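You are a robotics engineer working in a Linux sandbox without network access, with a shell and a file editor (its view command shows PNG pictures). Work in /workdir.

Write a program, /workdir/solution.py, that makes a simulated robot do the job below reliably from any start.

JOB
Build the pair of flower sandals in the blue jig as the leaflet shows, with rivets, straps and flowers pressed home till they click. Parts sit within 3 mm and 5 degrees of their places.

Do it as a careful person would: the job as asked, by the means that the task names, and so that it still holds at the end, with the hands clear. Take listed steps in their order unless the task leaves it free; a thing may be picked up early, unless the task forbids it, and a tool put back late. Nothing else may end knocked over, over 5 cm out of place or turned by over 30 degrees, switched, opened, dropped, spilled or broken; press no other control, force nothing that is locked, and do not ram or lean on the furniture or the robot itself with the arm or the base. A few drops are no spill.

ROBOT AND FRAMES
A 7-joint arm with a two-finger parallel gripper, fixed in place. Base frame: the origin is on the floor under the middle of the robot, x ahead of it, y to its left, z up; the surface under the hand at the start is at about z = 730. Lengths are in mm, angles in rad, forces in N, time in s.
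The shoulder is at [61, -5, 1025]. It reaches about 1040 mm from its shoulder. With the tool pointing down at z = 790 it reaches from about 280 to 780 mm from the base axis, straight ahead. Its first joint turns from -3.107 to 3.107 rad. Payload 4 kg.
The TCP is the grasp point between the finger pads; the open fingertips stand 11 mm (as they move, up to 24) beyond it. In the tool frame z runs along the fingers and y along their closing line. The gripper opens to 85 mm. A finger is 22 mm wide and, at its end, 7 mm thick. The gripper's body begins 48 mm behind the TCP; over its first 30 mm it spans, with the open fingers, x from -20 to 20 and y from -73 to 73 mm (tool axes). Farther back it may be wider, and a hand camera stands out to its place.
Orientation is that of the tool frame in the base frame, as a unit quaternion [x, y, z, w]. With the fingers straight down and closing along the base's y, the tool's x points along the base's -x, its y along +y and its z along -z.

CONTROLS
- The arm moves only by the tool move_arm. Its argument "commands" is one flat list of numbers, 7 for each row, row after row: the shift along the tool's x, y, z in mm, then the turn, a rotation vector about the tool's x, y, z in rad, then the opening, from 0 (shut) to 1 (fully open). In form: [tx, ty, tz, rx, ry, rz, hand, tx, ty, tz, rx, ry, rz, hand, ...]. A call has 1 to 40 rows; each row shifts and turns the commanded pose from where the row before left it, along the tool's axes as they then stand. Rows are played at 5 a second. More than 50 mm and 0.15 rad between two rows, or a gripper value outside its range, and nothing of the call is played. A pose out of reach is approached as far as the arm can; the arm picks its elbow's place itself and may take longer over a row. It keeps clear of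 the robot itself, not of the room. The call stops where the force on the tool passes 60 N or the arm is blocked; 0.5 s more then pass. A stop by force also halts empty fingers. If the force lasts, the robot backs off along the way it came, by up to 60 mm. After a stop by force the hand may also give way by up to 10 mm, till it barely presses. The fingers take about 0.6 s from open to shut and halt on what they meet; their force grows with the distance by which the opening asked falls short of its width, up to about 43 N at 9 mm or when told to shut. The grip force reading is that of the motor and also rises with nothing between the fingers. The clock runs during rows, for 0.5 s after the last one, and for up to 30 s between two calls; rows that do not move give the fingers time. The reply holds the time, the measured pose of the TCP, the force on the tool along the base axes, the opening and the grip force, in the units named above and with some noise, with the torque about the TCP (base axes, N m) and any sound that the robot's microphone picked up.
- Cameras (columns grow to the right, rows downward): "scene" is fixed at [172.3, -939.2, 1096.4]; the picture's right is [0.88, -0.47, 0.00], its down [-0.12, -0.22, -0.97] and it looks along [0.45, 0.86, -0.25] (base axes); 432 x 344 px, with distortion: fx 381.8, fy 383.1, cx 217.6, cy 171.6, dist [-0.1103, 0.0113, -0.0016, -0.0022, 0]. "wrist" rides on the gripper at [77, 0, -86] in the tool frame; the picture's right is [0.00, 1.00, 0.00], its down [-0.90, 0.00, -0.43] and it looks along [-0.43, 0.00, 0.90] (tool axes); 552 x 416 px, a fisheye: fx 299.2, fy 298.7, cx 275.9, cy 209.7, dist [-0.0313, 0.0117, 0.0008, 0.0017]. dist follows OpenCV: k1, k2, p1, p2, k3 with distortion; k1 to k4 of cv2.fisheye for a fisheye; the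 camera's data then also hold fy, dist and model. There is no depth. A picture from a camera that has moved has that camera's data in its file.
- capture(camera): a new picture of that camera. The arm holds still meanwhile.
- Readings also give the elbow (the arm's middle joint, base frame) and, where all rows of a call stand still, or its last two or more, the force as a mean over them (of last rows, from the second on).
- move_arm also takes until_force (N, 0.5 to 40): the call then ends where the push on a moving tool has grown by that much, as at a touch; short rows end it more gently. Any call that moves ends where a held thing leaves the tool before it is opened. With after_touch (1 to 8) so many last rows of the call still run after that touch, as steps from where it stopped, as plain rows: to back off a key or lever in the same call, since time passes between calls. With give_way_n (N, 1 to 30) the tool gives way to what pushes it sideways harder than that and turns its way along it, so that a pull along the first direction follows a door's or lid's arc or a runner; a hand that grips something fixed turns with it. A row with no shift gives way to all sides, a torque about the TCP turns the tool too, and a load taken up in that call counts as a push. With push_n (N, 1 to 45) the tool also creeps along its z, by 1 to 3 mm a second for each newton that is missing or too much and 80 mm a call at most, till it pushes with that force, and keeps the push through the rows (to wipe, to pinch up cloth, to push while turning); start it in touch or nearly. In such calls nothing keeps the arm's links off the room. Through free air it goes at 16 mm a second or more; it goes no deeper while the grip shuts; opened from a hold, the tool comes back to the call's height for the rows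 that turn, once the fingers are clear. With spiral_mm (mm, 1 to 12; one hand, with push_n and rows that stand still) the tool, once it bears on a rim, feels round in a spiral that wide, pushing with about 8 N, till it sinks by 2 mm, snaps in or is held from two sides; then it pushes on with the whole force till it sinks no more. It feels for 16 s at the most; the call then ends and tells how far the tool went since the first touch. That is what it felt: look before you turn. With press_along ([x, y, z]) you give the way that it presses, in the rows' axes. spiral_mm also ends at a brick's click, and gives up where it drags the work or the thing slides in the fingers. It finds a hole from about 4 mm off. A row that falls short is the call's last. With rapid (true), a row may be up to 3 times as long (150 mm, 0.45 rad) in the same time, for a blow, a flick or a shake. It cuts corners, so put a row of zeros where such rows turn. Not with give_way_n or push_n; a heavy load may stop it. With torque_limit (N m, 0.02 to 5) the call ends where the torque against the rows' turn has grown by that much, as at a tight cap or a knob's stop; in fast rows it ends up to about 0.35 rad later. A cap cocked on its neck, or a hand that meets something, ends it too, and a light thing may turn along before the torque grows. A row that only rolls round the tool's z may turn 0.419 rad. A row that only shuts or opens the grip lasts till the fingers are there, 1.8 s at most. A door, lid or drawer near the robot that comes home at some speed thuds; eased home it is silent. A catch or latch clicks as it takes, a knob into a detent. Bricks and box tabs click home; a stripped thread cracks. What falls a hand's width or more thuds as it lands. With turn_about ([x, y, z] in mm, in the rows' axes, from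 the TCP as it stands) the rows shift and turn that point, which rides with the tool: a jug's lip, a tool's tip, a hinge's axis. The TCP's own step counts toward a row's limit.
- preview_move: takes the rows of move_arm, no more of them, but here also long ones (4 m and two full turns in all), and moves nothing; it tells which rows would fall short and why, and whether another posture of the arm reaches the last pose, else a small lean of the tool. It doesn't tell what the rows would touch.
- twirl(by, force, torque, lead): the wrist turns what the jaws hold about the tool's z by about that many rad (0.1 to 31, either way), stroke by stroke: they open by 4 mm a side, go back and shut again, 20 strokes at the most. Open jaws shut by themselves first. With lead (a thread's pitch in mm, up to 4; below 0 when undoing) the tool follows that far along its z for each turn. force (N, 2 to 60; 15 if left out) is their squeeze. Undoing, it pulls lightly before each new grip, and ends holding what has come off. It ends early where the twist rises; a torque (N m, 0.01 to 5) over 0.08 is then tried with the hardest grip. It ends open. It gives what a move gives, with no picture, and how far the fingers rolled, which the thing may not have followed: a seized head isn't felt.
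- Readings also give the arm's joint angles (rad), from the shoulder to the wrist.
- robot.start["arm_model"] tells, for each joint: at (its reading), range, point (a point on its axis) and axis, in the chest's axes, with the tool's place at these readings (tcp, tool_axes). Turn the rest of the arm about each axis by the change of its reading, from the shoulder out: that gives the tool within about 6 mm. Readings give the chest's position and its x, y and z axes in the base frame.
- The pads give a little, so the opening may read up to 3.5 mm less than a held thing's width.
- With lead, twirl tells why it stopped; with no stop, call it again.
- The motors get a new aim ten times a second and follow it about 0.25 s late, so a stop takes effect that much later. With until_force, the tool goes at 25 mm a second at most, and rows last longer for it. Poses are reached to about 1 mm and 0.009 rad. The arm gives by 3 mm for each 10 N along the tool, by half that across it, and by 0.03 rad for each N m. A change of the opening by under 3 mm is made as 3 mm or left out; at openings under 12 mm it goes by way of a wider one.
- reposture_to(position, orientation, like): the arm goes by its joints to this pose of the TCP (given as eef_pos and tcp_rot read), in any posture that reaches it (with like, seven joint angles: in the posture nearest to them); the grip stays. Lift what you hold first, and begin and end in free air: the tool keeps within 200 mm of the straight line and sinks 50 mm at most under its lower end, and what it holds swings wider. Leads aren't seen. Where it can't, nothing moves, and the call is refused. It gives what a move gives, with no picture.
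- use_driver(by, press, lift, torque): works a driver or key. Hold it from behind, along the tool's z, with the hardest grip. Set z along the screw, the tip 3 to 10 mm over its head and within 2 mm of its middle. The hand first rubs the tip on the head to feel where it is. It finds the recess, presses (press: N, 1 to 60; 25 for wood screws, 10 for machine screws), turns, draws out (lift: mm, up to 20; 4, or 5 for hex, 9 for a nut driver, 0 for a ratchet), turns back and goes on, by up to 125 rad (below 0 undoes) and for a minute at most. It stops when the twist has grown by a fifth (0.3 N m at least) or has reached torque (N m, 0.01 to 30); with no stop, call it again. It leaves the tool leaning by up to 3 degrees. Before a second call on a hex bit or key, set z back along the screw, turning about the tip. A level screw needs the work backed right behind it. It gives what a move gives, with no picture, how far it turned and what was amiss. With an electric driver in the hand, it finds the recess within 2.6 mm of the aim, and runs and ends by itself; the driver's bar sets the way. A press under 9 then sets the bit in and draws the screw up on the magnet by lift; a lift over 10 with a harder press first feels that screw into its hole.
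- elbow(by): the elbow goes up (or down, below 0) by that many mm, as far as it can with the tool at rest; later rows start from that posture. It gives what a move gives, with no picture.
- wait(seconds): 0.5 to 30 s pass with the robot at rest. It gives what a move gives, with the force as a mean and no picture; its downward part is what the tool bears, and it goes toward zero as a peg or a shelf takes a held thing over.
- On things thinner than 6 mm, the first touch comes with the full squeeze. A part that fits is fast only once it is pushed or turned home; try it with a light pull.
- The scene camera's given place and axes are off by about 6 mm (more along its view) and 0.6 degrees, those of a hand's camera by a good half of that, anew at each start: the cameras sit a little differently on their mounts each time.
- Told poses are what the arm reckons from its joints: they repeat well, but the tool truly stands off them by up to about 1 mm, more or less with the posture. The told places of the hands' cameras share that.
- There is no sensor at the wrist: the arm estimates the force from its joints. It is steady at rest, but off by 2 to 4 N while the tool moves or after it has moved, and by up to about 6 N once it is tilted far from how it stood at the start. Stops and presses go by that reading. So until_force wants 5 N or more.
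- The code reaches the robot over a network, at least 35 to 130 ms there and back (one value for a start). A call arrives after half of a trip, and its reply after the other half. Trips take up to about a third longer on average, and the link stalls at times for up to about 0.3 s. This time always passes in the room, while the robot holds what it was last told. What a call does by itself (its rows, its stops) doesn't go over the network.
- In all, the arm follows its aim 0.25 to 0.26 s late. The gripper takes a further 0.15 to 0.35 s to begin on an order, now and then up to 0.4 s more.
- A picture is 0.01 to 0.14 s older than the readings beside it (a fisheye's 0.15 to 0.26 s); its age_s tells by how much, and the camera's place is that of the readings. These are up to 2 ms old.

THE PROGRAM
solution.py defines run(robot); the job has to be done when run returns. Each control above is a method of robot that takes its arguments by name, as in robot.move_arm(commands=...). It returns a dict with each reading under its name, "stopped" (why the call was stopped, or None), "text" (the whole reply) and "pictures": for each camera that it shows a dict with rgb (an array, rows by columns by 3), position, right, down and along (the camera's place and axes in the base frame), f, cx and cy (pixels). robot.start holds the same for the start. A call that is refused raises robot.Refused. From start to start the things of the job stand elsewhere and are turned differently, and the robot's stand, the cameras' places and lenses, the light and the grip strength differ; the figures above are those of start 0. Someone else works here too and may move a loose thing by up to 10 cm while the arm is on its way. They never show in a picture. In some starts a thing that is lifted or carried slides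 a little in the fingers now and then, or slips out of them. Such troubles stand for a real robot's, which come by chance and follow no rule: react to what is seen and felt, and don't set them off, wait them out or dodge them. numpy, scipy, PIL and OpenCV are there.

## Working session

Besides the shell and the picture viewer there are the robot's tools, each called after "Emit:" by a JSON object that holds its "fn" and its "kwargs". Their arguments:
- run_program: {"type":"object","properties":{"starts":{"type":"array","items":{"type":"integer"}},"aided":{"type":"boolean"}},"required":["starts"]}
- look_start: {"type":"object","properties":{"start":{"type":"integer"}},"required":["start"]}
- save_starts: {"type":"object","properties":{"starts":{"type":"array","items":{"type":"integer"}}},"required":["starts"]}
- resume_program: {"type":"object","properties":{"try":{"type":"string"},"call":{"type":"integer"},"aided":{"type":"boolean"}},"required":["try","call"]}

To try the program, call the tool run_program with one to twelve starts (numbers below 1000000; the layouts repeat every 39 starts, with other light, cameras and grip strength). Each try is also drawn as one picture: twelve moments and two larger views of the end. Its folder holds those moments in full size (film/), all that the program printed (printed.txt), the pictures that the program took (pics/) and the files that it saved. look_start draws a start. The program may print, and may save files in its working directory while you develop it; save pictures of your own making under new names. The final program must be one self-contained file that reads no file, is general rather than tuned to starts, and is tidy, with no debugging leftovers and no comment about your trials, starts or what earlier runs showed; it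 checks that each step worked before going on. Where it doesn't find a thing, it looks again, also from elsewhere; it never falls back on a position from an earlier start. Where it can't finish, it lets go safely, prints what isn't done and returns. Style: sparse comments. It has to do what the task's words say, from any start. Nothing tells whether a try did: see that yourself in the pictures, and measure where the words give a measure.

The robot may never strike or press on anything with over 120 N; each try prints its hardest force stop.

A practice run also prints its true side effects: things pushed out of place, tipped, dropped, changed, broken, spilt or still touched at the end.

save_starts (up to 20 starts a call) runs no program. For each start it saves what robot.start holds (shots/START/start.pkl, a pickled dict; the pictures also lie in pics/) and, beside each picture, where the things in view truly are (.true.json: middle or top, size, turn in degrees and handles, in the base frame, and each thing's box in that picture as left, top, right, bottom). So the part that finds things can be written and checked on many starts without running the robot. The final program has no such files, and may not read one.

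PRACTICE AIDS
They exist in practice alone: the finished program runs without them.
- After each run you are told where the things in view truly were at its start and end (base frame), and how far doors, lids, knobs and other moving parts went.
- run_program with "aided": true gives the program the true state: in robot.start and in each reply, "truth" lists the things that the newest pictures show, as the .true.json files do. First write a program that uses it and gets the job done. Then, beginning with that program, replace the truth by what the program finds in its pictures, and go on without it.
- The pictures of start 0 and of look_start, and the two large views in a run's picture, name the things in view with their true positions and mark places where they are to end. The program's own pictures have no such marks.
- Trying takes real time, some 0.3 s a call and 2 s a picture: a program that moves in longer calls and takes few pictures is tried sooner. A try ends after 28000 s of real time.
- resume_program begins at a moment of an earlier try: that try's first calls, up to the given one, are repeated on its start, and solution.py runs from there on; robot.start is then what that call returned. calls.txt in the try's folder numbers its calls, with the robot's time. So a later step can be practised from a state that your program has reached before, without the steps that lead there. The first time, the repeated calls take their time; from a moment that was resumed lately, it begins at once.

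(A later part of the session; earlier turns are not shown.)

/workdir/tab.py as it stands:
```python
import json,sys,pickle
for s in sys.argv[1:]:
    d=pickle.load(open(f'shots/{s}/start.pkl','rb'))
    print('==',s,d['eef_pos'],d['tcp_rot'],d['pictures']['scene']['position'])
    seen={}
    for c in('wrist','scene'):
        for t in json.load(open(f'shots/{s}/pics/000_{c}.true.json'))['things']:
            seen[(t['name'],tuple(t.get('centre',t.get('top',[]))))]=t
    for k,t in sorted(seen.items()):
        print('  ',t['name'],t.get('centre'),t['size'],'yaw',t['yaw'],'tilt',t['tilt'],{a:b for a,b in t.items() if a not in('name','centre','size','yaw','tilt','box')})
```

View /workdir/v/w0.png

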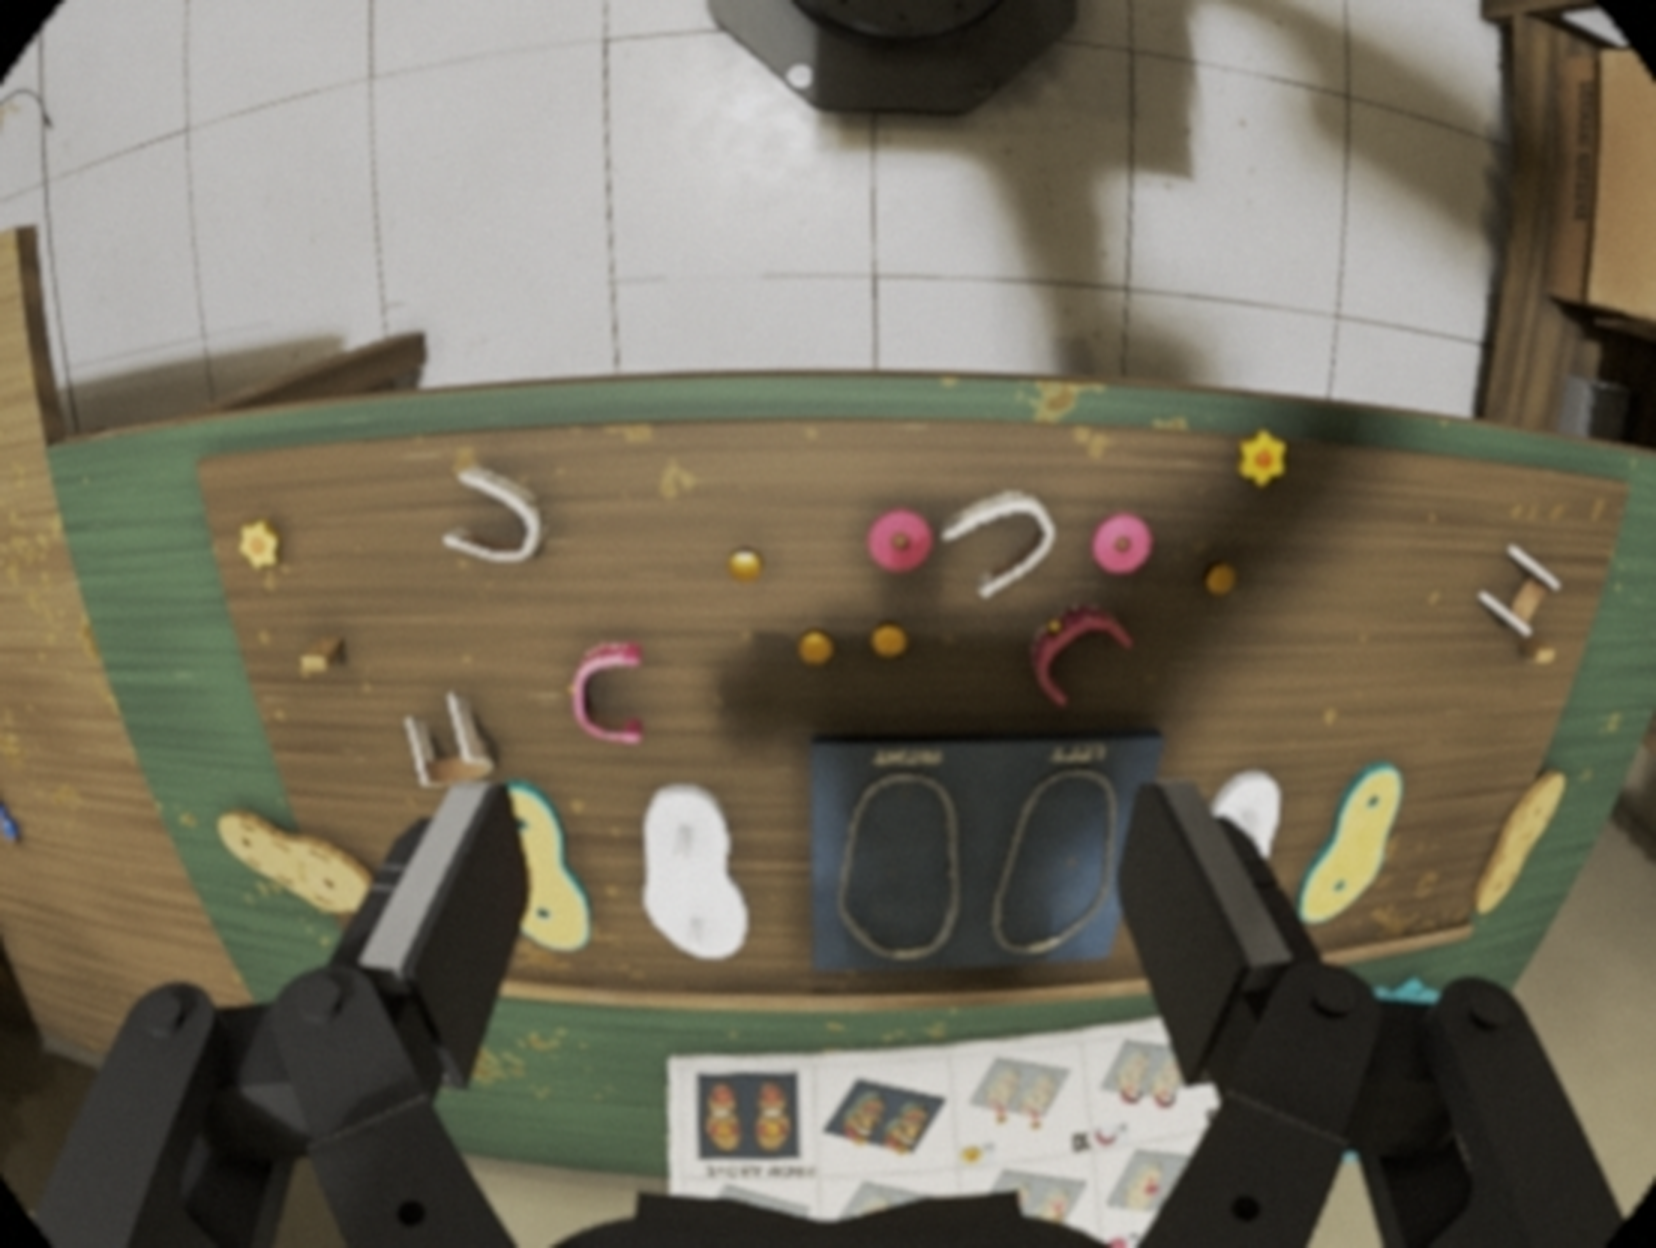

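```bash
cd /workdir; python3 tab.py 7 8 9 10 11 12 13 14 15 16 17 18 19 | grep -v -e rivet -e cushion | cut -c1-110; cat > lib0.py <<'E'
import numpy as np, cv2, pickle
from scipy.spatial.transform import Rotation as Rot
DOWN=np.diag([-1.,1,-1])
def rz(a): return Rot.from_euler('z',a,degrees=True).as_matrix()
def ry(a): return Rot.from_euler('y',a,degrees=True).as_matrix()
def rx(a): return Rot.from_euler('x',a,degrees=True).as_matrix()
CAM=np.array([77.,0,-86])
class Arm:
    def __init__(s,robot):
        s.r=robot; s.last=robot.start; s.hand=1.0; s.n=0
    @property
    def p(s): return np.array(s.last['eef_pos'],float)
    @property
    def R(s): return Rot.from_quat(s.last['tcp_rot']).as_matrix()
    def rows(s,p,R,step=40,turn=.12):
        p0,R0=s.p,s.R
        w=Rot.from_matrix(R0.T@R).as_rotvec()
        n=int(max(1,np.ceil(np.linalg.norm(p-p0)/step),np.ceil(np.linalg.norm(w)/turn)))
        out=[];Rc=R0
        for i in range(n):
            out.append([*(Rc.T@(p-p0)/n),*(w/n),s.hand]); Rc=Rc@Rot.from_rotvec(w/n).as_matrix()
        return out
    def go(s,p,R=None,step=40,**k):
        p=np.array(p,float); R=s.R if R is None else R
        rows=s.rows(p,R,step)
        for i in range(0,len(rows),40):
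            s.last=s.r.move_arm(commands=[float(x) for r in rows[i:i+40] for x in r],**k)
        return s.last
    def shot(s,name,cam='wrist'):
        d=s.r.capture(camera=cam)
        pickle.dump(d,open(f'{name}.pkl','wb'))
        return d
E
cat lib0.py > solution.py; cat >> solution.py <<'E'
def run(robot):
    a=Arm(robot)
    print(robot.start.get('truth'))
    def look(name,cam,R):
        r=a.go(np.array(cam)-R@CAM,R)
        print(name,np.array(cam)-R@CAM,r['text'],list(r['pictures']))
        d=a.shot(name); print(d.keys(), d['text'])
    look('top',[400,55,1100],DOWN)
    R=ry(-40)@DOWN
    look('leaf0',[560,-10,960],R)
    look('leaf1',[620,-60,930],R)
    look('leaf2',[620,40,930],R)
    look('top2',[450,55,1000],DOWN)
    for i,(x,y) in enumerate([(585,55),(585,225),(585,325),(585,425),(446,454),(335,305),(384,55),(378,-319),(585,-115),(559,-205),(470,-130),(400,-200)]):
        look(f'c{i}',[x-75,y,900],DOWN)
E
```

```text
== 7 [253.9, 348.8, 999.9] [0.0, 1.0, 0.0, 0.0] [-195.8 -496.3 1134.8]
   flower button [423.0, 188.0, 745.0] [25.0, 25.0, 12.0] yaw 72.0 tilt 0 {'foot_top_z': [739.0, 751.0]}
   heel strap [498.0, 506.0, 747.0] [38.0, 34.0, 40.0] yaw 174.0 tilt 50 {'foot_top_z': [722.0, 773.0]}
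   instep strap [441.0, 444.0, 747.0] [38.0, 18.0, 47.0] yaw -68.0 tilt 87 {'foot_top_z': [737.0, 757.0]}
   left footbed [647.0, 676.0, 740.0] [61.0, 133.0, 8.0] yaw -156.0 tilt 6 {'foot_top_z': [729.0, 752.0]}
   left midsole [685.0, 475.0, 743.0] [61.0, 133.0, 8.0] yaw -90.0 tilt 0 {'foot_top_z': [739.0, 747.0]}
   left outsole [685.0, 375.0, 755.0] [61.0, 133.0, 32.0] yaw -90.0 tilt 0 {'foot_top_z': [739.0, 771.0]}
   right footbed [634.0, -251.0, 742.0] [61.0, 133.0, 8.0] yaw 173.0 tilt 7 {'foot_top_z': [730.0, 754.0]}
   right midsole [685.0, -65.0, 743.0] [61.0, 133.0, 8.0] yaw -90.0 tilt 0 {'foot_top_z': [739.0, 747.0]}
   right outsole [685.0, 35.0, 755.0] [61.0, 133.0, 32.0] yaw -90.0 tilt 0 {'foot_top_z': [739.0, 771.0]}
   toe strap [499.0, 301.0, 748.0] [49.0, 20.0, 38.0] yaw -9.0 tilt 86 {'foot_top_z': [737.0, 759.0]}
== 8 [462.1, 285.2, 1045.9] [0.0, 1.0, 0.001, -0.001] [  55.1 -777.2 1062.6]
   flower button [478.0, 154.0, 745.0] [25.0, 25.0, 12.0] yaw -37.0 tilt 0 {'foot_top_z': [739.0, 751.0]}
   heel strap [745.0, 456.0, 741.0] [38.0, 34.0, 40.0] yaw 134.0 tilt 58 {'foot_top_z': [712.0, 770.0]}
   instep strap [610.0, 230.0, 747.0] [38.0, 18.0, 47.0] yaw 73.0 tilt 87 {'foot_top_z': [737.0, 757.0]}
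   left footbed [503.0, 359.0, 743.0] [61.0, 133.0, 8.0] yaw -1.0 tilt 0 {'foot_top_z': [739.0, 747.0]}
   left midsole [735.0, 275.0, 743.0] [61.0, 133.0, 8.0] yaw -90.0 tilt 0 {'foot_top_z': [739.0, 747.0]}
   left outsole [735.0, 175.0, 755.0] [61.0, 133.0, 32.0] yaw -90.0 tilt 0 {'foot_top_z': [739.0, 771.0]}
   right footbed [732.0, -412.0, 743.0] [61.0, 133.0, 8.0] yaw -128.0 tilt 0 {'foot_top_z': [739.0, 747.0]}
   right midsole [735.0, -265.0, 743.0] [61.0, 133.0, 8.0] yaw -90.0 tilt 0 {'foot_top_z': [739.0, 747.0]}
   right outsole [735.0, -165.0, 755.0] [61.0, 133.0, 32.0] yaw -90.0 tilt 0 {'foot_top_z': [739.0, 771.0]}
   toe strap [620.0, 171.0, 748.0] [49.0, 20.0, 38.0] yaw -44.0 tilt 86 {'foot_top_z': [737.0, 759.0]}
== 9 [539.7, 61.0, 992.9] [-0.001, 1.0, 0.0, 0.0] [   9.1  780.4 1303.2]
   flower button [451.0, 283.0, 745.0] [25.0, 25.0, 12.0] yaw 107.0 tilt 0 {'foot_top_z': [739.0, 751.0]}
   heel strap [588.0, 339.0, 747.0] [38.0, 34.0, 40.0] yaw 109.0 tilt 50 {'foot_top_z': [722.0, 773.0]}
   instep strap [440.0, 141.0, 747.0] [38.0, 18.0, 47.0] yaw 48.0 tilt 87 {'foot_top_z': [737.0, 757.0]}
   left footbed [626.0, 448.0, 743.0] [61.0, 133.0, 8.0] yaw -65.0 tilt 0 {'foot_top_z': [739.0, 747.0]}
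   left midsole [685.0, 275.0, 743.0] [61.0, 133.0, 8.0] yaw -90.0 tilt 0 {'foot_top_z': [739.0, 747.0]}
   left outsole [685.0, 175.0, 755.0] [61.0, 133.0, 32.0] yaw -90.0 tilt 0 {'foot_top_z': [739.0, 771.0]}
   right footbed [667.0, -454.0, 741.0] [61.0, 133.0, 8.0] yaw 60.0 tilt 9 {'foot_top_z': [727.0, 754.0]}
   right midsole [685.0, -265.0, 743.0] [61.0, 133.0, 8.0] yaw -90.0 tilt 0 {'foot_top_z': [739.0, 747.0]}
   right outsole [685.0, -165.0, 755.0] [61.0, 133.0, 32.0] yaw -90.0 tilt 0 {'foot_top_z': [739.0, 771.0]}
   toe strap [535.0, 162.0, 748.0] [49.0, 20.0, 38.0] yaw 54.0 tilt 86 {'foot_top_z': [737.0, 759.0]}
== 10 [223.2, 355.6, 986.2] [0.0, 1.0, 0.001, -0.001] [  -8.1 -676.3 1143.3]
   flower button [390.0, 263.0, 745.0] [25.0, 25.0, 12.0] yaw -72.0 tilt 0 {'foot_top_z': [739.0, 751.0]}
   heel strap [464.0, 496.0, 747.0] [38.0, 34.0, 40.0] yaw -159.0 tilt 50 {'foot_top_z': [722.0, 773.0]}
   instep strap [426.0, 422.0, 747.0] [38.0, 18.0, 47.0] yaw -118.0 tilt 87 {'foot_top_z': [737.0, 757.0]}
   left footbed [447.0, 614.0, 740.0] [61.0, 133.0, 8.0] yaw -104.0 tilt 11 {'foot_top_z': [727.0, 753.0]}
   left midsole [635.0, 425.0, 743.0] [61.0, 133.0, 8.0] yaw -90.0 tilt 0 {'foot_top_z': [739.0, 747.0]}
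   left outsole [635.0, 325.0, 755.0] [61.0, 133.0, 32.0] yaw -90.0 tilt 0 {'foot_top_z': [739.0, 771.0]}
   right footbed [498.0, -296.0, 742.0] [61.0, 133.0, 8.0] yaw 158.0 tilt 7 {'foot_top_z': [729.0, 755.0]}
   right midsole [635.0, -115.0, 743.0] [61.0, 133.0, 8.0] yaw -90.0 tilt 0 {'foot_top_z': [739.0, 747.0]}
   right outsole [635.0, -15.0, 755.0] [61.0, 133.0, 32.0] yaw -90.0 tilt 0 {'foot_top_z': [739.0, 771.0]}
   toe strap [488.0, 286.0, 748.0] [49.0, 20.0, 38.0] yaw -149.0 tilt 86 {'foot_top_z': [737.0, 759.0]}
== 11 [470.5, 272.7, 1049.2] [0.0, 1.0, 0.0, 0.001] [ 188.8 -680.  1057.2]
   flower button [466.0, 416.0, 745.0] [25.0, 25.0, 12.0] yaw -73.0 tilt 0 {'foot_top_z': [739.0, 751.0]}
   heel strap [463.0, 501.0, 747.0] [38.0, 34.0, 40.0] yaw 94.0 tilt 50 {'foot_top_z': [722.0, 773.0]}
   instep strap [441.0, 322.0, 747.0] [38.0, 18.0, 47.0] yaw -122.0 tilt 87 {'foot_top_z': [737.0, 757.0]}
   left footbed [640.0, 563.0, 743.0] [61.0, 133.0, 8.0] yaw 104.0 tilt 0 {'foot_top_z': [739.0, 747.0]}
   left midsole [685.0, 475.0, 743.0] [61.0, 133.0, 8.0] yaw -90.0 tilt 0 {'foot_top_z': [739.0, 747.0]}
   left outsole [685.0, 375.0, 755.0] [61.0, 133.0, 32.0] yaw -90.0 tilt 0 {'foot_top_z': [739.0, 771.0]}
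   right footbed [650.0, -163.0, 743.0] [61.0, 133.0, 8.0] yaw -105.0 tilt 0 {'foot_top_z': [739.0, 747.0]}
   right midsole [685.0, -65.0, 743.0] [61.0, 133.0, 8.0] yaw -90.0 tilt 0 {'foot_top_z': [739.0, 747.0]}
   right outsole [685.0, 35.0, 755.0] [61.0, 133.0, 32.0] yaw -90.0 tilt 0 {'foot_top_z': [739.0, 771.0]}
   toe strap [556.0, 388.0, 748.0] [49.0, 20.0, 38.0] yaw -104.0 tilt 86 {'foot_top_z': [737.0, 759.0]}
== 12 [520.3, 154.3, 1086.0] [0.0, 1.0, 0.0, 0.0] [ -28.5 -610.6 1257.7]
   flower button [436.0, 452.0, 745.0] [25.0, 25.0, 12.0] yaw 140.0 tilt 0 {'foot_top_z': [739.0, 751.0]}
   heel strap [454.0, 631.0, 747.0] [38.0, 34.0, 40.0] yaw -179.0 tilt 50 {'foot_top_z': [722.0, 773.0]}
   instep strap [375.0, 214.0, 747.0] [38.0, 18.0, 47.0] yaw -111.0 tilt 88 {'foot_top_z': [737.0, 757.0]}
   left footbed [647.0, 635.0, 743.0] [61.0, 133.0, 8.0] yaw -1.0 tilt 0 {'foot_top_z': [739.0, 747.0]}
   left midsole [635.0, 475.0, 743.0] [61.0, 133.0, 8.0] yaw -90.0 tilt 0 {'foot_top_z': [739.0, 747.0]}
   left outsole [635.0, 375.0, 755.0] [61.0, 133.0, 32.0] yaw -90.0 tilt 0 {'foot_top_z': [739.0, 771.0]}
   right footbed [635.0, -165.0, 743.0] [61.0, 133.0, 8.0] yaw -90.0 tilt 0 {'foot_top_z': [739.0, 747.0]}
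   right midsole [635.0, -65.0, 743.0] [61.0, 133.0, 8.0] yaw -90.0 tilt 0 {'foot_top_z': [739.0, 747.0]}
   right outsole [635.0, 35.0, 755.0] [61.0, 133.0, 32.0] yaw -90.0 tilt 0 {'foot_top_z': [739.0, 771.0]}
   toe strap [441.0, 365.0, 748.0] [49.0, 20.0, 38.0] yaw 96.0 tilt 86 {'foot_top_z': [737.0, 759.0]}
== 13 [279.3, 365.3, 1023.7] [0.001, 1.0, 0.0, 0.0] [ 116.1 -825.8 1142. ]
   flower button [516.0, 288.0, 745.0] [25.0, 25.0, 12.0] yaw 1.0 tilt 0 {'foot_top_z': [739.0, 751.0]}
   heel strap [523.0, 488.0, 747.0] [38.0, 34.0, 40.0] yaw 106.0 tilt 50 {'foot_top_z': [722.0, 773.0]}
   instep strap [584.0, 292.0, 747.0] [38.0, 18.0, 47.0] yaw 43.0 tilt 87 {'foot_top_z': [737.0, 757.0]}
   left footbed [702.0, 484.0, 743.0] [61.0, 133.0, 8.0] yaw -99.0 tilt 0 {'foot_top_z': [739.0, 747.0]}
   left midsole [685.0, 325.0, 743.0] [61.0, 133.0, 8.0] yaw -90.0 tilt 0 {'foot_top_z': [739.0, 747.0]}
   left outsole [685.0, 225.0, 755.0] [61.0, 133.0, 32.0] yaw -90.0 tilt 0 {'foot_top_z': [739.0, 771.0]}
   right footbed [744.0, -377.0, 743.0] [61.0, 133.0, 8.0] yaw -144.0 tilt 0 {'foot_top_z': [739.0, 747.0]}
   right midsole [685.0, -215.0, 743.0] [61.0, 133.0, 8.0] yaw -90.0 tilt 0 {'foot_top_z': [739.0, 747.0]}
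   right outsole [685.0, -115.0, 755.0] [61.0, 133.0, 32.0] yaw -90.0 tilt 0 {'foot_top_z': [739.0, 771.0]}
   toe strap [523.0, 206.0, 748.0] [49.0, 20.0, 38.0] yaw 83.0 tilt 86 {'foot_top_z': [737.0, 759.0]}
== 14 [356.5, -229.2, 981.1] [0.0, 1.0, -0.001, 0.0] [ 342.7 -952.  1157.1]
   flower button [493.0, 261.0, 745.0] [25.0, 25.0, 12.0] yaw 81.0 tilt 0 {'foot_top_z': [739.0, 751.0]}
   heel strap [663.0, 379.0, 747.0] [38.0, 34.0, 40.0] yaw 161.0 tilt 50 {'foot_top_z': [722.0, 773.0]}
   instep strap [423.0, 237.0, 747.0] [38.0, 18.0, 47.0] yaw -80.0 tilt 88 {'foot_top_z': [737.0, 757.0]}
   left footbed [623.0, 473.0, 739.0] [61.0, 133.0, 8.0] yaw -101.0 tilt 10 {'foot_top_z': [728.0, 750.0]}
   left midsole [567.0, 241.0, 743.0] [61.0, 133.0, 8.0] yaw -3.0 tilt 0 {'foot_top_z': [739.0, 747.0]}
   left outsole [685.0, 175.0, 755.0] [61.0, 133.0, 32.0] yaw -90.0 tilt 0 {'foot_top_z': [739.0, 771.0]}
   right footbed [675.0, -449.0, 741.0] [61.0, 133.0, 8.0] yaw 105.0 tilt 11 {'foot_top_z': [729.0, 754.0]}
   right midsole [685.0, -265.0, 743.0] [61.0, 133.0, 8.0] yaw -90.0 tilt 0 {'foot_top_z': [739.0, 747.0]}
   right outsole [685.0, -165.0, 755.0] [61.0, 133.0, 32.0] yaw -90.0 tilt 0 {'foot_top_z': [739.0, 771.0]}
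   toe strap [504.0, 102.0, 748.0] [49.0, 20.0, 38.0] yaw -173.0 tilt 86 {'foot_top_z': [737.0, 759.0]}
   toe strap [534.0, -162.0, 748.0] [49.0, 20.0, 38.0] yaw 82.0 tilt 86 {'foot_top_z': [737.0, 759.0]}
== 15 [457.0, -49.7, 1045.3] [0.0, 1.0, 0.0, 0.0] [-207.4  690.1 1297.1]
   flower button [325.0, 60.0, 745.0] [25.0, 25.0, 12.0] yaw -67.0 tilt 0 {'foot_top_z': [739.0, 751.0]}
   heel strap [539.0, 487.0, 746.0] [38.0, 34.0, 40.0] yaw 58.0 tilt 44 {'foot_top_z': [715.0, 776.0]}
   instep strap [435.0, 331.0, 747.0] [38.0, 18.0, 47.0] yaw 148.0 tilt 87 {'foot_top_z': [737.0, 757.0]}
   left footbed [630.0, 442.0, 743.0] [61.0, 133.0, 8.0] yaw -135.0 tilt 0 {'foot_top_z': [739.0, 747.0]}
   left midsole [585.0, 325.0, 743.0] [61.0, 133.0, 8.0] yaw -90.0 tilt 0 {'foot_top_z': [739.0, 747.0]}
   left outsole [585.0, 225.0, 755.0] [61.0, 133.0, 32.0] yaw -90.0 tilt 0 {'foot_top_z': [739.0, 771.0]}
   right footbed [465.0, -406.0, 741.0] [61.0, 133.0, 8.0] yaw -161.0 tilt 7 {'foot_top_z': [729.0, 754.0]}
   right midsole [585.0, -215.0, 743.0] [61.0, 133.0, 8.0] yaw -90.0 tilt 0 {'foot_top_z': [739.0, 747.0]}
   right outsole [585.0, -115.0, 755.0] [61.0, 133.0, 32.0] yaw -90.0 tilt 0 {'foot_top_z': [739.0, 771.0]}
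   toe strap [474.0, 246.0, 748.0] [49.0, 20.0, 38.0] yaw -29.0 tilt 86 {'foot_top_z': [737.0, 759.0]}
== 16 [523.2, 147.5, 1083.0] [0.0, 1.0, 0.0, 0.0] [  20.   825.2 1140.7]
   flower button [419.0, -10.0, 745.0] [25.0, 25.0, 12.0] yaw -143.0 tilt 0 {'foot_top_z': [739.0, 751.0]}
   heel strap [550.0, 393.0, 747.0] [38.0, 34.0, 40.0] yaw 29.0 tilt 50 {'foot_top_z': [722.0, 773.0]}
   instep strap [413.0, 279.0, 746.0] [38.0, 18.0, 47.0] yaw -66.0 tilt 109 {'foot_top_z': [727.0, 766.0]}
   left footbed [657.0, 399.0, 743.0] [61.0, 133.0, 8.0] yaw -167.0 tilt 0 {'foot_top_z': [739.0, 747.0]}
   left midsole [685.0, 275.0, 743.0] [61.0, 133.0, 8.0] yaw -90.0 tilt 0 {'foot_top_z': [739.0, 747.0]}
   left outsole [685.0, 175.0, 755.0] [61.0, 133.0, 32.0] yaw -90.0 tilt 0 {'foot_top_z': [739.0, 771.0]}
   right footbed [629.0, -395.0, 743.0] [61.0, 133.0, 8.0] yaw 156.0 tilt 0 {'foot_top_z': [739.0, 747.0]}
   right midsole [685.0, -265.0, 743.0] [61.0, 133.0, 8.0] yaw -90.0 tilt 0 {'foot_top_z': [739.0, 747.0]}
   right outsole [685.0, -165.0, 755.0] [61.0, 133.0, 32.0] yaw -90.0 tilt 0 {'foot_top_z': [739.0, 771.0]}
   toe strap [553.0, 187.0, 748.0] [49.0, 20.0, 38.0] yaw -53.0 tilt 86 {'foot_top_z': [737.0, 759.0]}
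== 17 [521.9, -150.6, 1037.3] [0.001, 1.0, 0.0, 0.0] [ 397.4 -824.5 1117.2]
   flower button [444.0, 294.0, 745.0] [25.0, 25.0, 12.0] yaw -146.0 tilt 0 {'foot_top_z': [739.0, 751.0]}
   heel strap [500.0, 503.0, 747.0] [38.0, 34.0, 40.0] yaw -6.0 tilt 50 {'foot_top_z': [722.0, 773.0]}
   instep strap [459.0, 407.0, 747.0] [38.0, 18.0, 47.0] yaw -144.0 tilt 87 {'foot_top_z': [737.0, 757.0]}
   left footbed [698.0, 542.0, 743.0] [61.0, 133.0, 8.0] yaw -6.0 tilt 0 {'foot_top_z': [739.0, 747.0]}
   left midsole [719.0, 418.0, 743.0] [61.0, 133.0, 8.0] yaw 96.0 tilt 0 {'foot_top_z': [739.0, 747.0]}
   left outsole [685.0, 325.0, 755.0] [61.0, 133.0, 32.0] yaw -90.0 tilt 0 {'foot_top_z': [739.0, 771.0]}
   right footbed [718.0, -263.0, 743.0] [61.0, 133.0, 8.0] yaw 35.0 tilt 0 {'foot_top_z': [739.0, 747.0]}
   right midsole [483.0, -121.0, 743.0] [61.0, 133.0, 8.0] yaw -80.0 tilt 0 {'foot_top_z': [739.0, 747.0]}
   right outsole [661.0, -40.0, 755.0] [61.0, 133.0, 32.0] yaw -179.0 tilt 0 {'foot_top_z': [739.0, 771.0]}
   toe strap [518.0, 358.0, 748.0] [49.0, 20.0, 38.0] yaw 93.0 tilt 86 {'foot_top_z': [737.0, 759.0]}
== 18 [443.9, -313.1, 1055.7] [0.0, 1.0, 0.0, -0.001] [  59.8  823.9 1165.2]
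   flower button [537.0, 311.0, 745.0] [25.0, 25.0, 12.0] yaw -115.0 tilt 0 {'foot_top_z': [739.0, 751.0]}
   heel strap [538.0, 358.0, 747.0] [38.0, 34.0, 40.0] yaw -9.0 tilt 50 {'foot_top_z': [722.0, 773.0]}
   instep strap [605.0, 325.0, 762.0] [38.0, 18.0, 47.0] yaw -90.0 tilt 0 {'foot_top_z': [739.0, 786.0]}
   left footbed [716.0, 442.0, 743.0] [61.0, 133.0, 8.0] yaw -33.0 tilt 0 {'foot_top_z': [739.0, 747.0]}
   left midsole [735.0, 325.0, 743.0] [61.0, 133.0, 8.0] yaw -90.0 tilt 0 {'foot_top_z': [739.0, 747.0]}
   left outsole [735.0, 225.0, 755.0] [61.0, 133.0, 32.0] yaw -90.0 tilt 0 {'foot_top_z': [739.0, 771.0]}
   right footbed [570.0, -393.0, 742.0] [61.0, 133.0, 8.0] yaw 89.0 tilt 16 {'foot_top_z': [729.0, 755.0]}
   right midsole [735.0, -215.0, 743.0] [61.0, 133.0, 8.0] yaw -90.0 tilt 0 {'foot_top_z': [739.0, 747.0]}
   right outsole [735.0, -115.0, 755.0] [61.0, 133.0, 32.0] yaw -90.0 tilt 0 {'foot_top_z': [739.0, 771.0]}
   toe strap [542.0, 179.0, 748.0] [49.0, 20.0, 38.0] yaw 5.0 tilt 86 {'foot_top_z': [737.0, 759.0]}
== 19 [479.5, -255.7, 1031.8] [0.0, 1.0, 0.0, 0.001] [ 237.7 -769.3 1164.4]
   flower button [487.0, 367.0, 745.0] [25.0, 25.0, 12.0] yaw 101.0 tilt 0 {'foot_top_z': [739.0, 751.0]}
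   heel strap [658.0, 565.0, 743.0] [38.0, 34.0, 40.0] yaw 5.0 tilt 35 {'foot_top_z': [717.0, 769.0]}
   instep strap [549.0, 329.0, 747.0] [38.0, 18.0, 47.0] yaw -92.0 tilt 87 {'foot_top_z': [737.0, 757.0]}
   left footbed [492.0, 520.0, 743.0] [61.0, 133.0, 8.0] yaw 159.0 tilt 0 {'foot_top_z': [739.0, 747.0]}
   left midsole [654.0, 375.0, 743.0] [61.0, 133.0, 8.0] yaw -90.0 tilt 0 {'foot_top_z': [739.0, 747.0]}
   left outsole [685.0, 275.0, 755.0] [61.0, 133.0, 32.0] yaw -90.0 tilt 0 {'foot_top_z': [739.0, 771.0]}
   right footbed [700.0, -312.0, 743.0] [61.0, 133.0, 8.0] yaw -2.0 tilt 0 {'foot_top_z': [739.0, 747.0]}
   right midsole [723.0, -162.0, 743.0] [61.0, 133.0, 8.0] yaw -91.0 tilt 0 {'foot_top_z': [739.0, 747.0]}
   right outsole [685.0, -65.0, 755.0] [61.0, 133.0, 32.0] yaw -90.0 tilt 0 {'foot_top_z': [739.0, 771.0]}
   toe strap [497.0, 302.0, 748.0] [49.0, 20.0, 38.0] yaw -121.0 tilt 86 {'foot_top_z': [737.0, 759.0]}
```

Emit:
{"fn": "run_program", "kwargs": {"starts": [1], "aided": true}}

```text
start 1: the program ran to its end; ended at 34 s after 34 calls; force stops 0; side effects: none; picture: runs/003_start1/film.png
truly, at the start (base frame, mm): left outsole middle [585.0, 225.0, 755.0], turned -90.0 degrees; left midsole middle [585.0, 325.0, 743.0], turned -90.0 degrees; left footbed middle [585.0, 425.0, 743.0], turned -90.0 degrees; heel cushion middle [370.0, 110.0, 749.0], turned -90.0 degrees; right outsole middle [585.0, -115.0, 755.0], turned -90.0 degrees; right midsole middle [559.0, -205.0, 743.0], turned 93.0 degrees; right footbed middle [378.0, -319.0, 743.0], turned -10.0 degrees; heel cushion middle [370.0, 0.0, 749.0], turned -90.0 degrees; sole rivet middle [460.0, 121.0, 743.0], turned -176.0 degrees; sole rivet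 middle [389.0, 150.0, 743.0], turned 78.0 degrees; toe strap middle [384.0, 55.0, 748.0], turned 170.0 degrees; flower button middle [338.0, 328.0, 745.0], turned 97.0 degrees; instep strap middle [332.0, 283.0, 747.0], turned -19.0 degrees; heel strap middle [446.0, 454.0, 747.0], turned 14.0 degrees; sole rivet middle [453.0, 208.0, 743.0], turned -158.0 degrees; sole rivet middle [398.0, -40.0, 743.0], turned -33.0 degrees
truly, at the end (base frame, mm): left outsole middle [585.0, 225.0, 755.0], turned -90.0 degrees; left midsole middle [585.0, 325.0, 743.0], turned -90.0 degrees; left footbed middle [585.0, 425.0, 743.0], turned -90.0 degrees; heel cushion middle [370.0, 110.0, 749.0], turned -90.0 degrees; right outsole middle [585.0, -115.0, 755.0], turned -90.0 degrees; right midsole middle [559.0, -205.0, 743.0], turned 93.0 degrees; right footbed middle [378.0, -319.0, 743.0], turned -10.0 degrees; heel cushion middle [370.0, 0.0, 749.0], turned -90.0 degrees; sole rivet middle [460.0, 121.0, 743.0], turned -176.0 degrees; sole rivet middle [389.0, 150.0, 743.0], turned 78.0 degrees; toe strap middle [384.0, 55.0, 748.0], turned 170.0 degrees; flower button middle [338.0, 328.0, 745.0], turned 97.0 degrees; instep strap middle [332.0, 283.0, 747.0], turned -19.0 degrees; heel strap middle [446.0, 454.0, 747.0], turned 14.0 degrees; sole rivet middle [453.0, 208.0, 743.0], turned -158.0 degrees; sole rivet middle [398.0, -40.0, 743.0], turned -33.0 degrees
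003, -0.002]
force: [1.0, 0.7, -0.3]
moment: [-0.07, 0.13, 0.06]
gripper_width: 85.3
gripper_force: 0.1
joint angles: [-0.019, 1.225, 1.548, 1.829, -1.236, 1.468, -1.314]
elbow: [458.1, -19.9, 1161.9]
joints allow a turn about the tool's z of: [1.745, -6.283]
chest position: [0.1, 0.2, 1024.9]
chest axes: [[1.0, 0.0, 0.0], [0.0, 1.0, 0.0], [0.0, 0.0, 1.0]] []
dict_keys(['stopped', 'text', 'taken', 'truth', 'pictures']) taken
c8 [ 587. -115.  814.] time: 28.3
eef_pos: [587.5, -114.7, 814.1]
tcp_rot: [0.001, 1.0, -0.002, 0.003]
force: [0.3, -1.1, -0.6]
moment: [0.25, 0.1, 0.05]
gripper_width: 85.3
gripper_force: 0.0
joint angles: [0.436, 1.3, 1.552, 1.513, -1.304, 1.562, -2.068]
elbow: [433.9, 162.1, 1131.0]
joints allow a turn about the tool's z of: [0.873, -6.283]
chest position: [0.1, 0.2, 1024.9]
chest axes: [[1.0, 0.0001, 0.0], [-0.0001, 1.0, 0.0], [0.0, 0.0, 1.0]] []
dict_keys(['stopped', 'text', 'taken', 'truth', 'pictures']) taken
c9 [ 561. -205.  814.] time: 29.6
eef_pos: [561.2, -205.9, 814.0]
tcp_rot: [0.0, 1.0, 0.003, -0.001]
force: [-0.9, -0.8, -0.7]
moment: [0.14, 0.09, -0.07]
gripper_width: 85.3
gripper_force: 0.0
joint angles: [0.248, 1.292, 1.532, 1.492, -1.29, 1.562, -1.906]
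elbow: [457.0, 89.0, 1134.1]
joints allow a turn about the tool's z of: [1.047, -6.283]
chest position: [0.1, 0.2, 1024.9]
chest axes: [[1.0, 0.0, 0.0], [0.0, 1.0, 0.0], [0.0, 0.0, 1.0]] []
dict_keys(['stopped', 'text', 'taken', 'truth', 'pictures']) taken
c10 [ 472. -130.  814.] time: 31.7
eef_pos: [471.5, -131.1, 812.9]
tcp_rot: [0.0, 1.0, -0.003, 0.0]
force: [0.6, -0.9, -0.7]
moment: [0.14, 0.08, -0.02]
gripper_width: 85.3
gripper_force: 0.1
joint angles: [0.494, 1.25, 1.606, 1.909, -1.255, 1.491, -1.733]
elbow: [419.1, 179.9, 1152.2]
joints allow a turn about the tool's z of: [1.396, -6.283]
chest position: [0.1, 0.2, 1024.9]
chest axes: [[1.0, 0.0, 0.0], [0.0, 1.0, 0.0], [0.0, 0.0, 1.0]] []
dict_keys(['stopped', 'text', 'taken', 'truth', 'pictures']) taken
c11 [ 402. -200.  814.] time: 33.8
eef_pos: [401.9, -199.6, 814.9]
tcp_rot: [-0.001, 1.0, -0.002, 0.001]
force: [0.4, -0.9, -0.9]
moment: [0.25, 0.09, 0.1]
gripper_width: 85.3
gripper_force: 0.1
joint angles: [0.314, 1.204, 1.611, 2.03, -1.225, 1.442, -1.436]
elbow: [439.9, 110.1, 1169.8]
joints allow a turn about the tool's z of: [1.745, -6.283]
chest position: [0.1, 0.2, 1024.9]
chest axes: [[1.0, 0.0, 0.0], [0.0, 1.0, 0.0], [0.0, 0.0, 1.0]] []
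dict_keys(['stopped', 'text', 'taken', 'truth', 'pictures']) taken
```

```bash
cd /workdir; ls runs/003_start1 runs/003_start1/pics; cat runs/003_start1/calls.txt | head; head -c 9000 runs/003_start1/printed.txt | tail -c 5000
```

```text
runs/003_start1:
c0.pkl
c1.pkl
c10.pkl
c11.pkl
c2.pkl
c3.pkl
c4.pkl
c5.pkl
c6.pkl
c7.pkl
c8.pkl
c9.pkl
calls.txt
film
film.png
leaf0.pkl
leaf1.pkl
leaf2.pkl
pics
printed.txt
solution.py
top.pkl
top2.pkl

runs/003_start1/pics:
000_scene.json
000_scene.png
000_wrist.json
000_wrist.png
002_wrist.json
002_wrist.png
004_wrist.json
004_wrist.png
007_wrist.json
007_wrist.png
009_wrist.json
009_wrist.png
011_wrist.json
011_wrist.png
013_wrist.json
013_wrist.png
016_wrist.json
016_wrist.png
018_wrist.json
018_wrist.png
020_wrist.json
020_wrist.png
023_wrist.json
023_wrist.png
025_wrist.json
025_wrist.png
027_wrist.json
027_wrist.png
030_wrist.json
030_wrist.png
033_wrist.json
033_wrist.png
035_wrist.json
035_wrist.png
037_wrist.json
037_wrist.png
040_wrist.json
040_wrist.png
1 2.5 s move_arm
2 2.6 s capture
3 4.6 s move_arm
4 4.7 s capture
5 6.0 s move_arm
6 6.1 s capture
7 7.3 s move_arm
8 7.4 s capture
9 9.2 s move_arm
10 9.3 s capture
ment: [0.36, 0.2, 0.22]
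gripper_width: 85.3
gripper_force: 0.2
joint angles: [0.274, 0.635, 0.295, 1.709, -0.792, 0.155, -2.492]
elbow: [304.2, 62.0, 1361.9]
joints allow a turn about the tool's z of: [0.873, -6.283]
chest position: [0.1, 0.2, 1024.9]
chest axes: [[1.0, 0.0, 0.0], [0.0, 1.0, 0.0], [0.0, 0.0, 1.0]] []
dict_keys(['stopped', 'text', 'taken', 'truth', 'pictures']) taken
top2 [527.  55. 914.] time: 9.2
eef_pos: [528.0, 56.2, 915.8]
tcp_rot: [0.001, 1.0, 0.0, 0.0]
force: [0.2, -0.6, -1.4]
moment: [0.35, 0.03, -0.05]
gripper_width: 85.3
gripper_force: 0.0
joint angles: [0.546, 0.567, 0.665, 1.639, -0.386, 1.073, -2.913]
elbow: [259.1, 113.1, 1378.0]
joints allow a turn about the tool's z of: [0.698, -6.283]
chest position: [0.1, 0.2, 1024.9]
chest axes: [[1.0, 0.0, 0.0], [0.0, 1.0, 0.0], [0.0, 0.0, 1.0]] []
dict_keys(['stopped', 'text', 'taken', 'truth', 'pictures']) taken
c0 [587.  55. 814.] time: 10.6
eef_pos: [586.1, 55.1, 813.3]
tcp_rot: [0.002, 1.0, 0.0, -0.004]
force: [-0.2, -1.8, -0.4]
moment: [0.32, -0.01, 0.15]
gripper_width: 85.3
gripper_force: 0.0
joint angles: [0.435, 0.824, 0.579, 1.525, -0.515, 0.956, -2.841]
elbow: [345.0, 125.0, 1308.0]
joints allow a turn about the tool's z of: [0.524, -6.283]
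chest position: [0.1, 0.2, 1024.9]
chest axes: [[1.0, 0.0, 0.0], [0.0, 1.0, 0.0], [0.0, 0.0, 1.0]] []
dict_keys(['stopped', 'text', 'taken', 'truth', 'pictures']) taken
c1 [587. 225. 814.] time: 12.5
eef_pos: [586.3, 225.6, 813.4]
tcp_rot: [-0.002, 1.0, 0.001, 0.0]
force: [0.8, -1.2, -0.7]
moment: [0.32, 0.13, -0.04]
gripper_width: 85.3
gripper_force: 0.1
joint angles: [0.817, 0.965, 0.827, 1.358, -0.733, 1.131, -3.035]
elbow: [304.1, 249.1, 1259.8]
joints allow a turn about the tool's z of: [0.175, -6.283]
chest position: [0.1, 0.2, 1024.9]
chest axes: [[1.0, 0.0001, 0.0], [-0.0001, 1.0, 0.0], [0.0, 0.0, 1.0]] []
dict_keys(['stopped', 'text', 'taken', 'truth', 'pictures']) taken
c2 [587. 325. 814.] time: 14.8
eef_pos: [587.5, 324.2, 814.5]
tcp_rot: [0.0, 1.0, 0.0, 0.001]
force: [0.2, -0.9, -0.2]
moment: [0.22, 0.06, -0.04]
gripper_width: 85.3
gripper_force: 0.0
joint angles: [1.047, 1.307, 1.454, 1.143, -1.281, 1.574, -3.061]
elbow: [273.1, 348.1, 1128.0]
joints allow a turn about the tool's z of: [0.0, -6.283]
chest position: [0.1, 0.2, 1024.9]
chest axes: [[1.0, 0.0, 0.0], [0.0, 1.0, 0.0], [0.0, 0.0, 1.0]] []
dict_keys(['stopped', 'text', 'taken', 'truth', 'pictures']) taken
c3 [587. 425. 814.] time: 17.3
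eef_pos: [585.1, 337.2, 814.4]
tcp_rot: [-0.006, 1.0, -0.002, 0.002]
force: [0.6, -1.4, -0.1]
moment: [0.33, 0.1, 0.06]
gripper_width: 85.3
gripper_force: 0.1
joint angles: [1.056, 1.487, 1.803, 1.119, -1.593, 1.812, -3.06]
elbow: [277.8, 359.0, 1054.0]
out of reach, approached as far as the arm can: row 1 (row 1: joint 7 at its end (1 is at the shoulder); short by 21.0 mm and 0.017 rad)
joints allow a turn about the tool's z of: [0.0, -6.109]
chest position: [0.1, 0.2, 1024.9]
chest axes: [[1.0, 0.0, 0.0], [0.0, 1.0, 0.0], [0.0, 0.0, 1.0]] []
dict_keys(['stopped', 'text', 'taken', 'truth', 'pictures']) taken
c4 [448. 454. 814.] time: 18.2
eef_pos: [574.7, 346.8, 813.1]
tcp_rot: [-0.01, 1.0, -0.002, 0.003]
force: [-1.1, 0.2, 0.4]
moment: [-0.03, -0.1, 0.01]
gripper_width: 85.3
gripper_force: 0.1
joint angles: [1.084, 1.503, 1.829, 1.14, -1.614, 1.829, -3.061]
elbow: [267.9, 365.0, 1046.9]
out of reach, approached as far as the arm can: row 1 (row 1: joint 7 at its end (1 is at the shoulder); short by 22.0 mm and 0.017 rad)
joints allow a turn about the tool's z of: [0.0, -6.109]
chest position: [0.1, 0.2, 1024.9]
chest axes: [[1.0, 0.0, 0.0], [0.0, 1.0, 0.0], [0.0, 0.0, 1.0]] []
dict_keys(['stopped', 'text', 'taken', 'truth', 'pictures']) taken
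c5 [337. 305. 814.] time: 20.3
eef_pos: [336.6, 303.9, 815.3]
tcp_rot: [-0.003, 1.0, 0.002, 0.0]
force: [0.8, -0.7, -1.0]
moment: [0.22, -0.05, 0.05]
gripper_width: 85.3
gripper_force: 0.0
joint angles: [1.639, 1.393, 1.782, 1.977, -1.325, 1.691, -2.765]
elbow: [44.9, 415.0, 1093.0]
joints allow a turn about the tool's z of: [0.349, -6.283]
chest position: [0.1, 0.2, 1024.9]
chest axes: [[1.0, 0.0, 0.0], [0.0, 1.0, 0.0], [0.0, 0.0, 1.0]] []
dict_keys(['stopped', 'text', 'taken', 'truth', 'pictures']) taken
c6 [386.  55. 814.] time: 23.2
eef_pos: [386.0, 55.6, 815.0]
tcp_rot: [0.001, 1.0, -0.003, -0.001]
force: [-0.1, -0.8, -1.9]
moment: [0.28, 0.01, -0.11]
gripper_width: 85.3
gripper_force: 0.2
joint angles: [1.066, 1.272, 1.761, 2.231, -1.218, 1.529, -1.955]
elbow: [267.1, 347.1, 1142.1]
joints allow a turn about the tool's z of: [1.222, -6.283]
chest position: [0.1, 0.2, 1024.9]
chest axes: [[1.0, 0.0, 0.0], [0.0, 1.0, 0.0], [0.0, 0.0, 1.0]] []
dict_keys(['stopped', 'text', 'taken', 'truth', 'pictures']) taken
c7 [ 380. -319.  814.] time: 25.9
eef_pos: [380.2, -320.0, 812.3]
tcp_rot: [-0.001, 1.0, 0.003, -0.002]
force: [1.0, 0.7, -0.3]
moment: [-0.07, 0.13, 0.06]
gripper_width: 85.3
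gripper_force: 0.1
joint angles: [-0.019, 1.225, 1.548, 1.829, 
```

View /workdir/runs/003_start1/film.png

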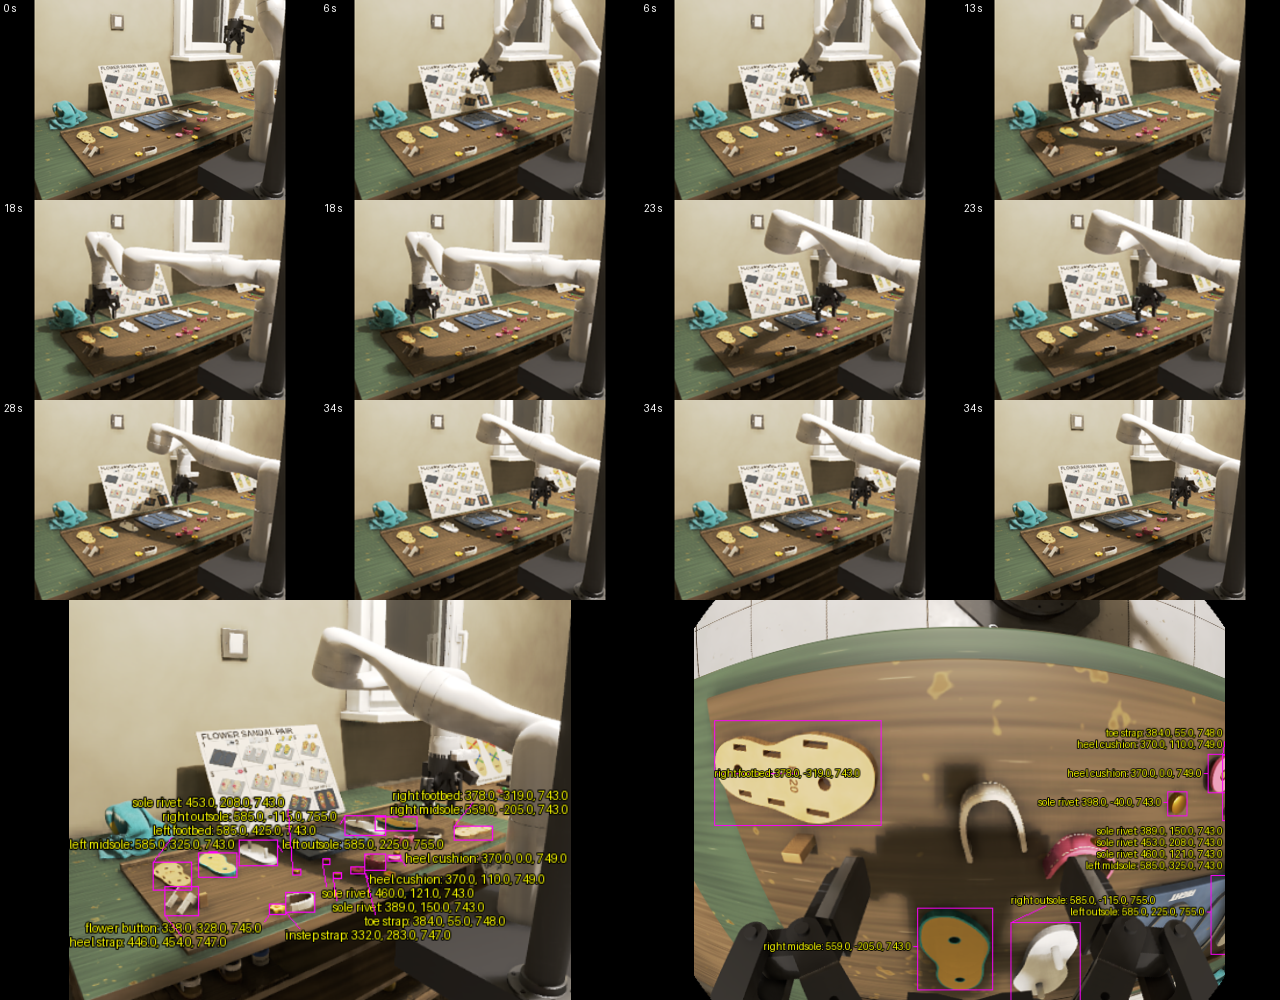

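```bash
cd /workdir; cat > vw.py <<'E'
import sys,pickle,numpy as np,cv2
def load(f):
    if f.endswith('.pkl'):
        d=pickle.load(open(f,'rb')); return list(d['pictures'].values())[0]
    import json
    c=json.load(open(f[:-4]+'.json')); c={k:(np.array(v,float) if isinstance(v,list) else v) for k,v in c.items()}
    c['rgb']=cv2.imread(f)[...,::-1].copy(); return c
if __name__=='__main__':
    out=sys.argv[1]; sc=float(sys.argv[2]); nc=int(sys.argv[3]); ims=[]
    for f in sys.argv[4:]:
        im=load(f)['rgb'][::-1,::-1,::-1]
        ims.append(cv2.resize(im,None,fx=sc,fy=sc,interpolation=cv2.INTER_CUBIC))
    while len(ims)%nc: ims.append(ims[0]*0)
    cv2.imwrite(out,np.vstack([np.hstack(ims[i:i+nc]) for i in range(0,len(ims),nc)]))
E
R=runs/003_start1; python3 vw.py v/a.png 3 1 $R/leaf0.pkl; python3 vw.py v/b.png 3 1 $R/leaf1.pkl;python3 vw.py v/c.png 3 1 $R/leaf2.pkl
```

```text
(no output)
```

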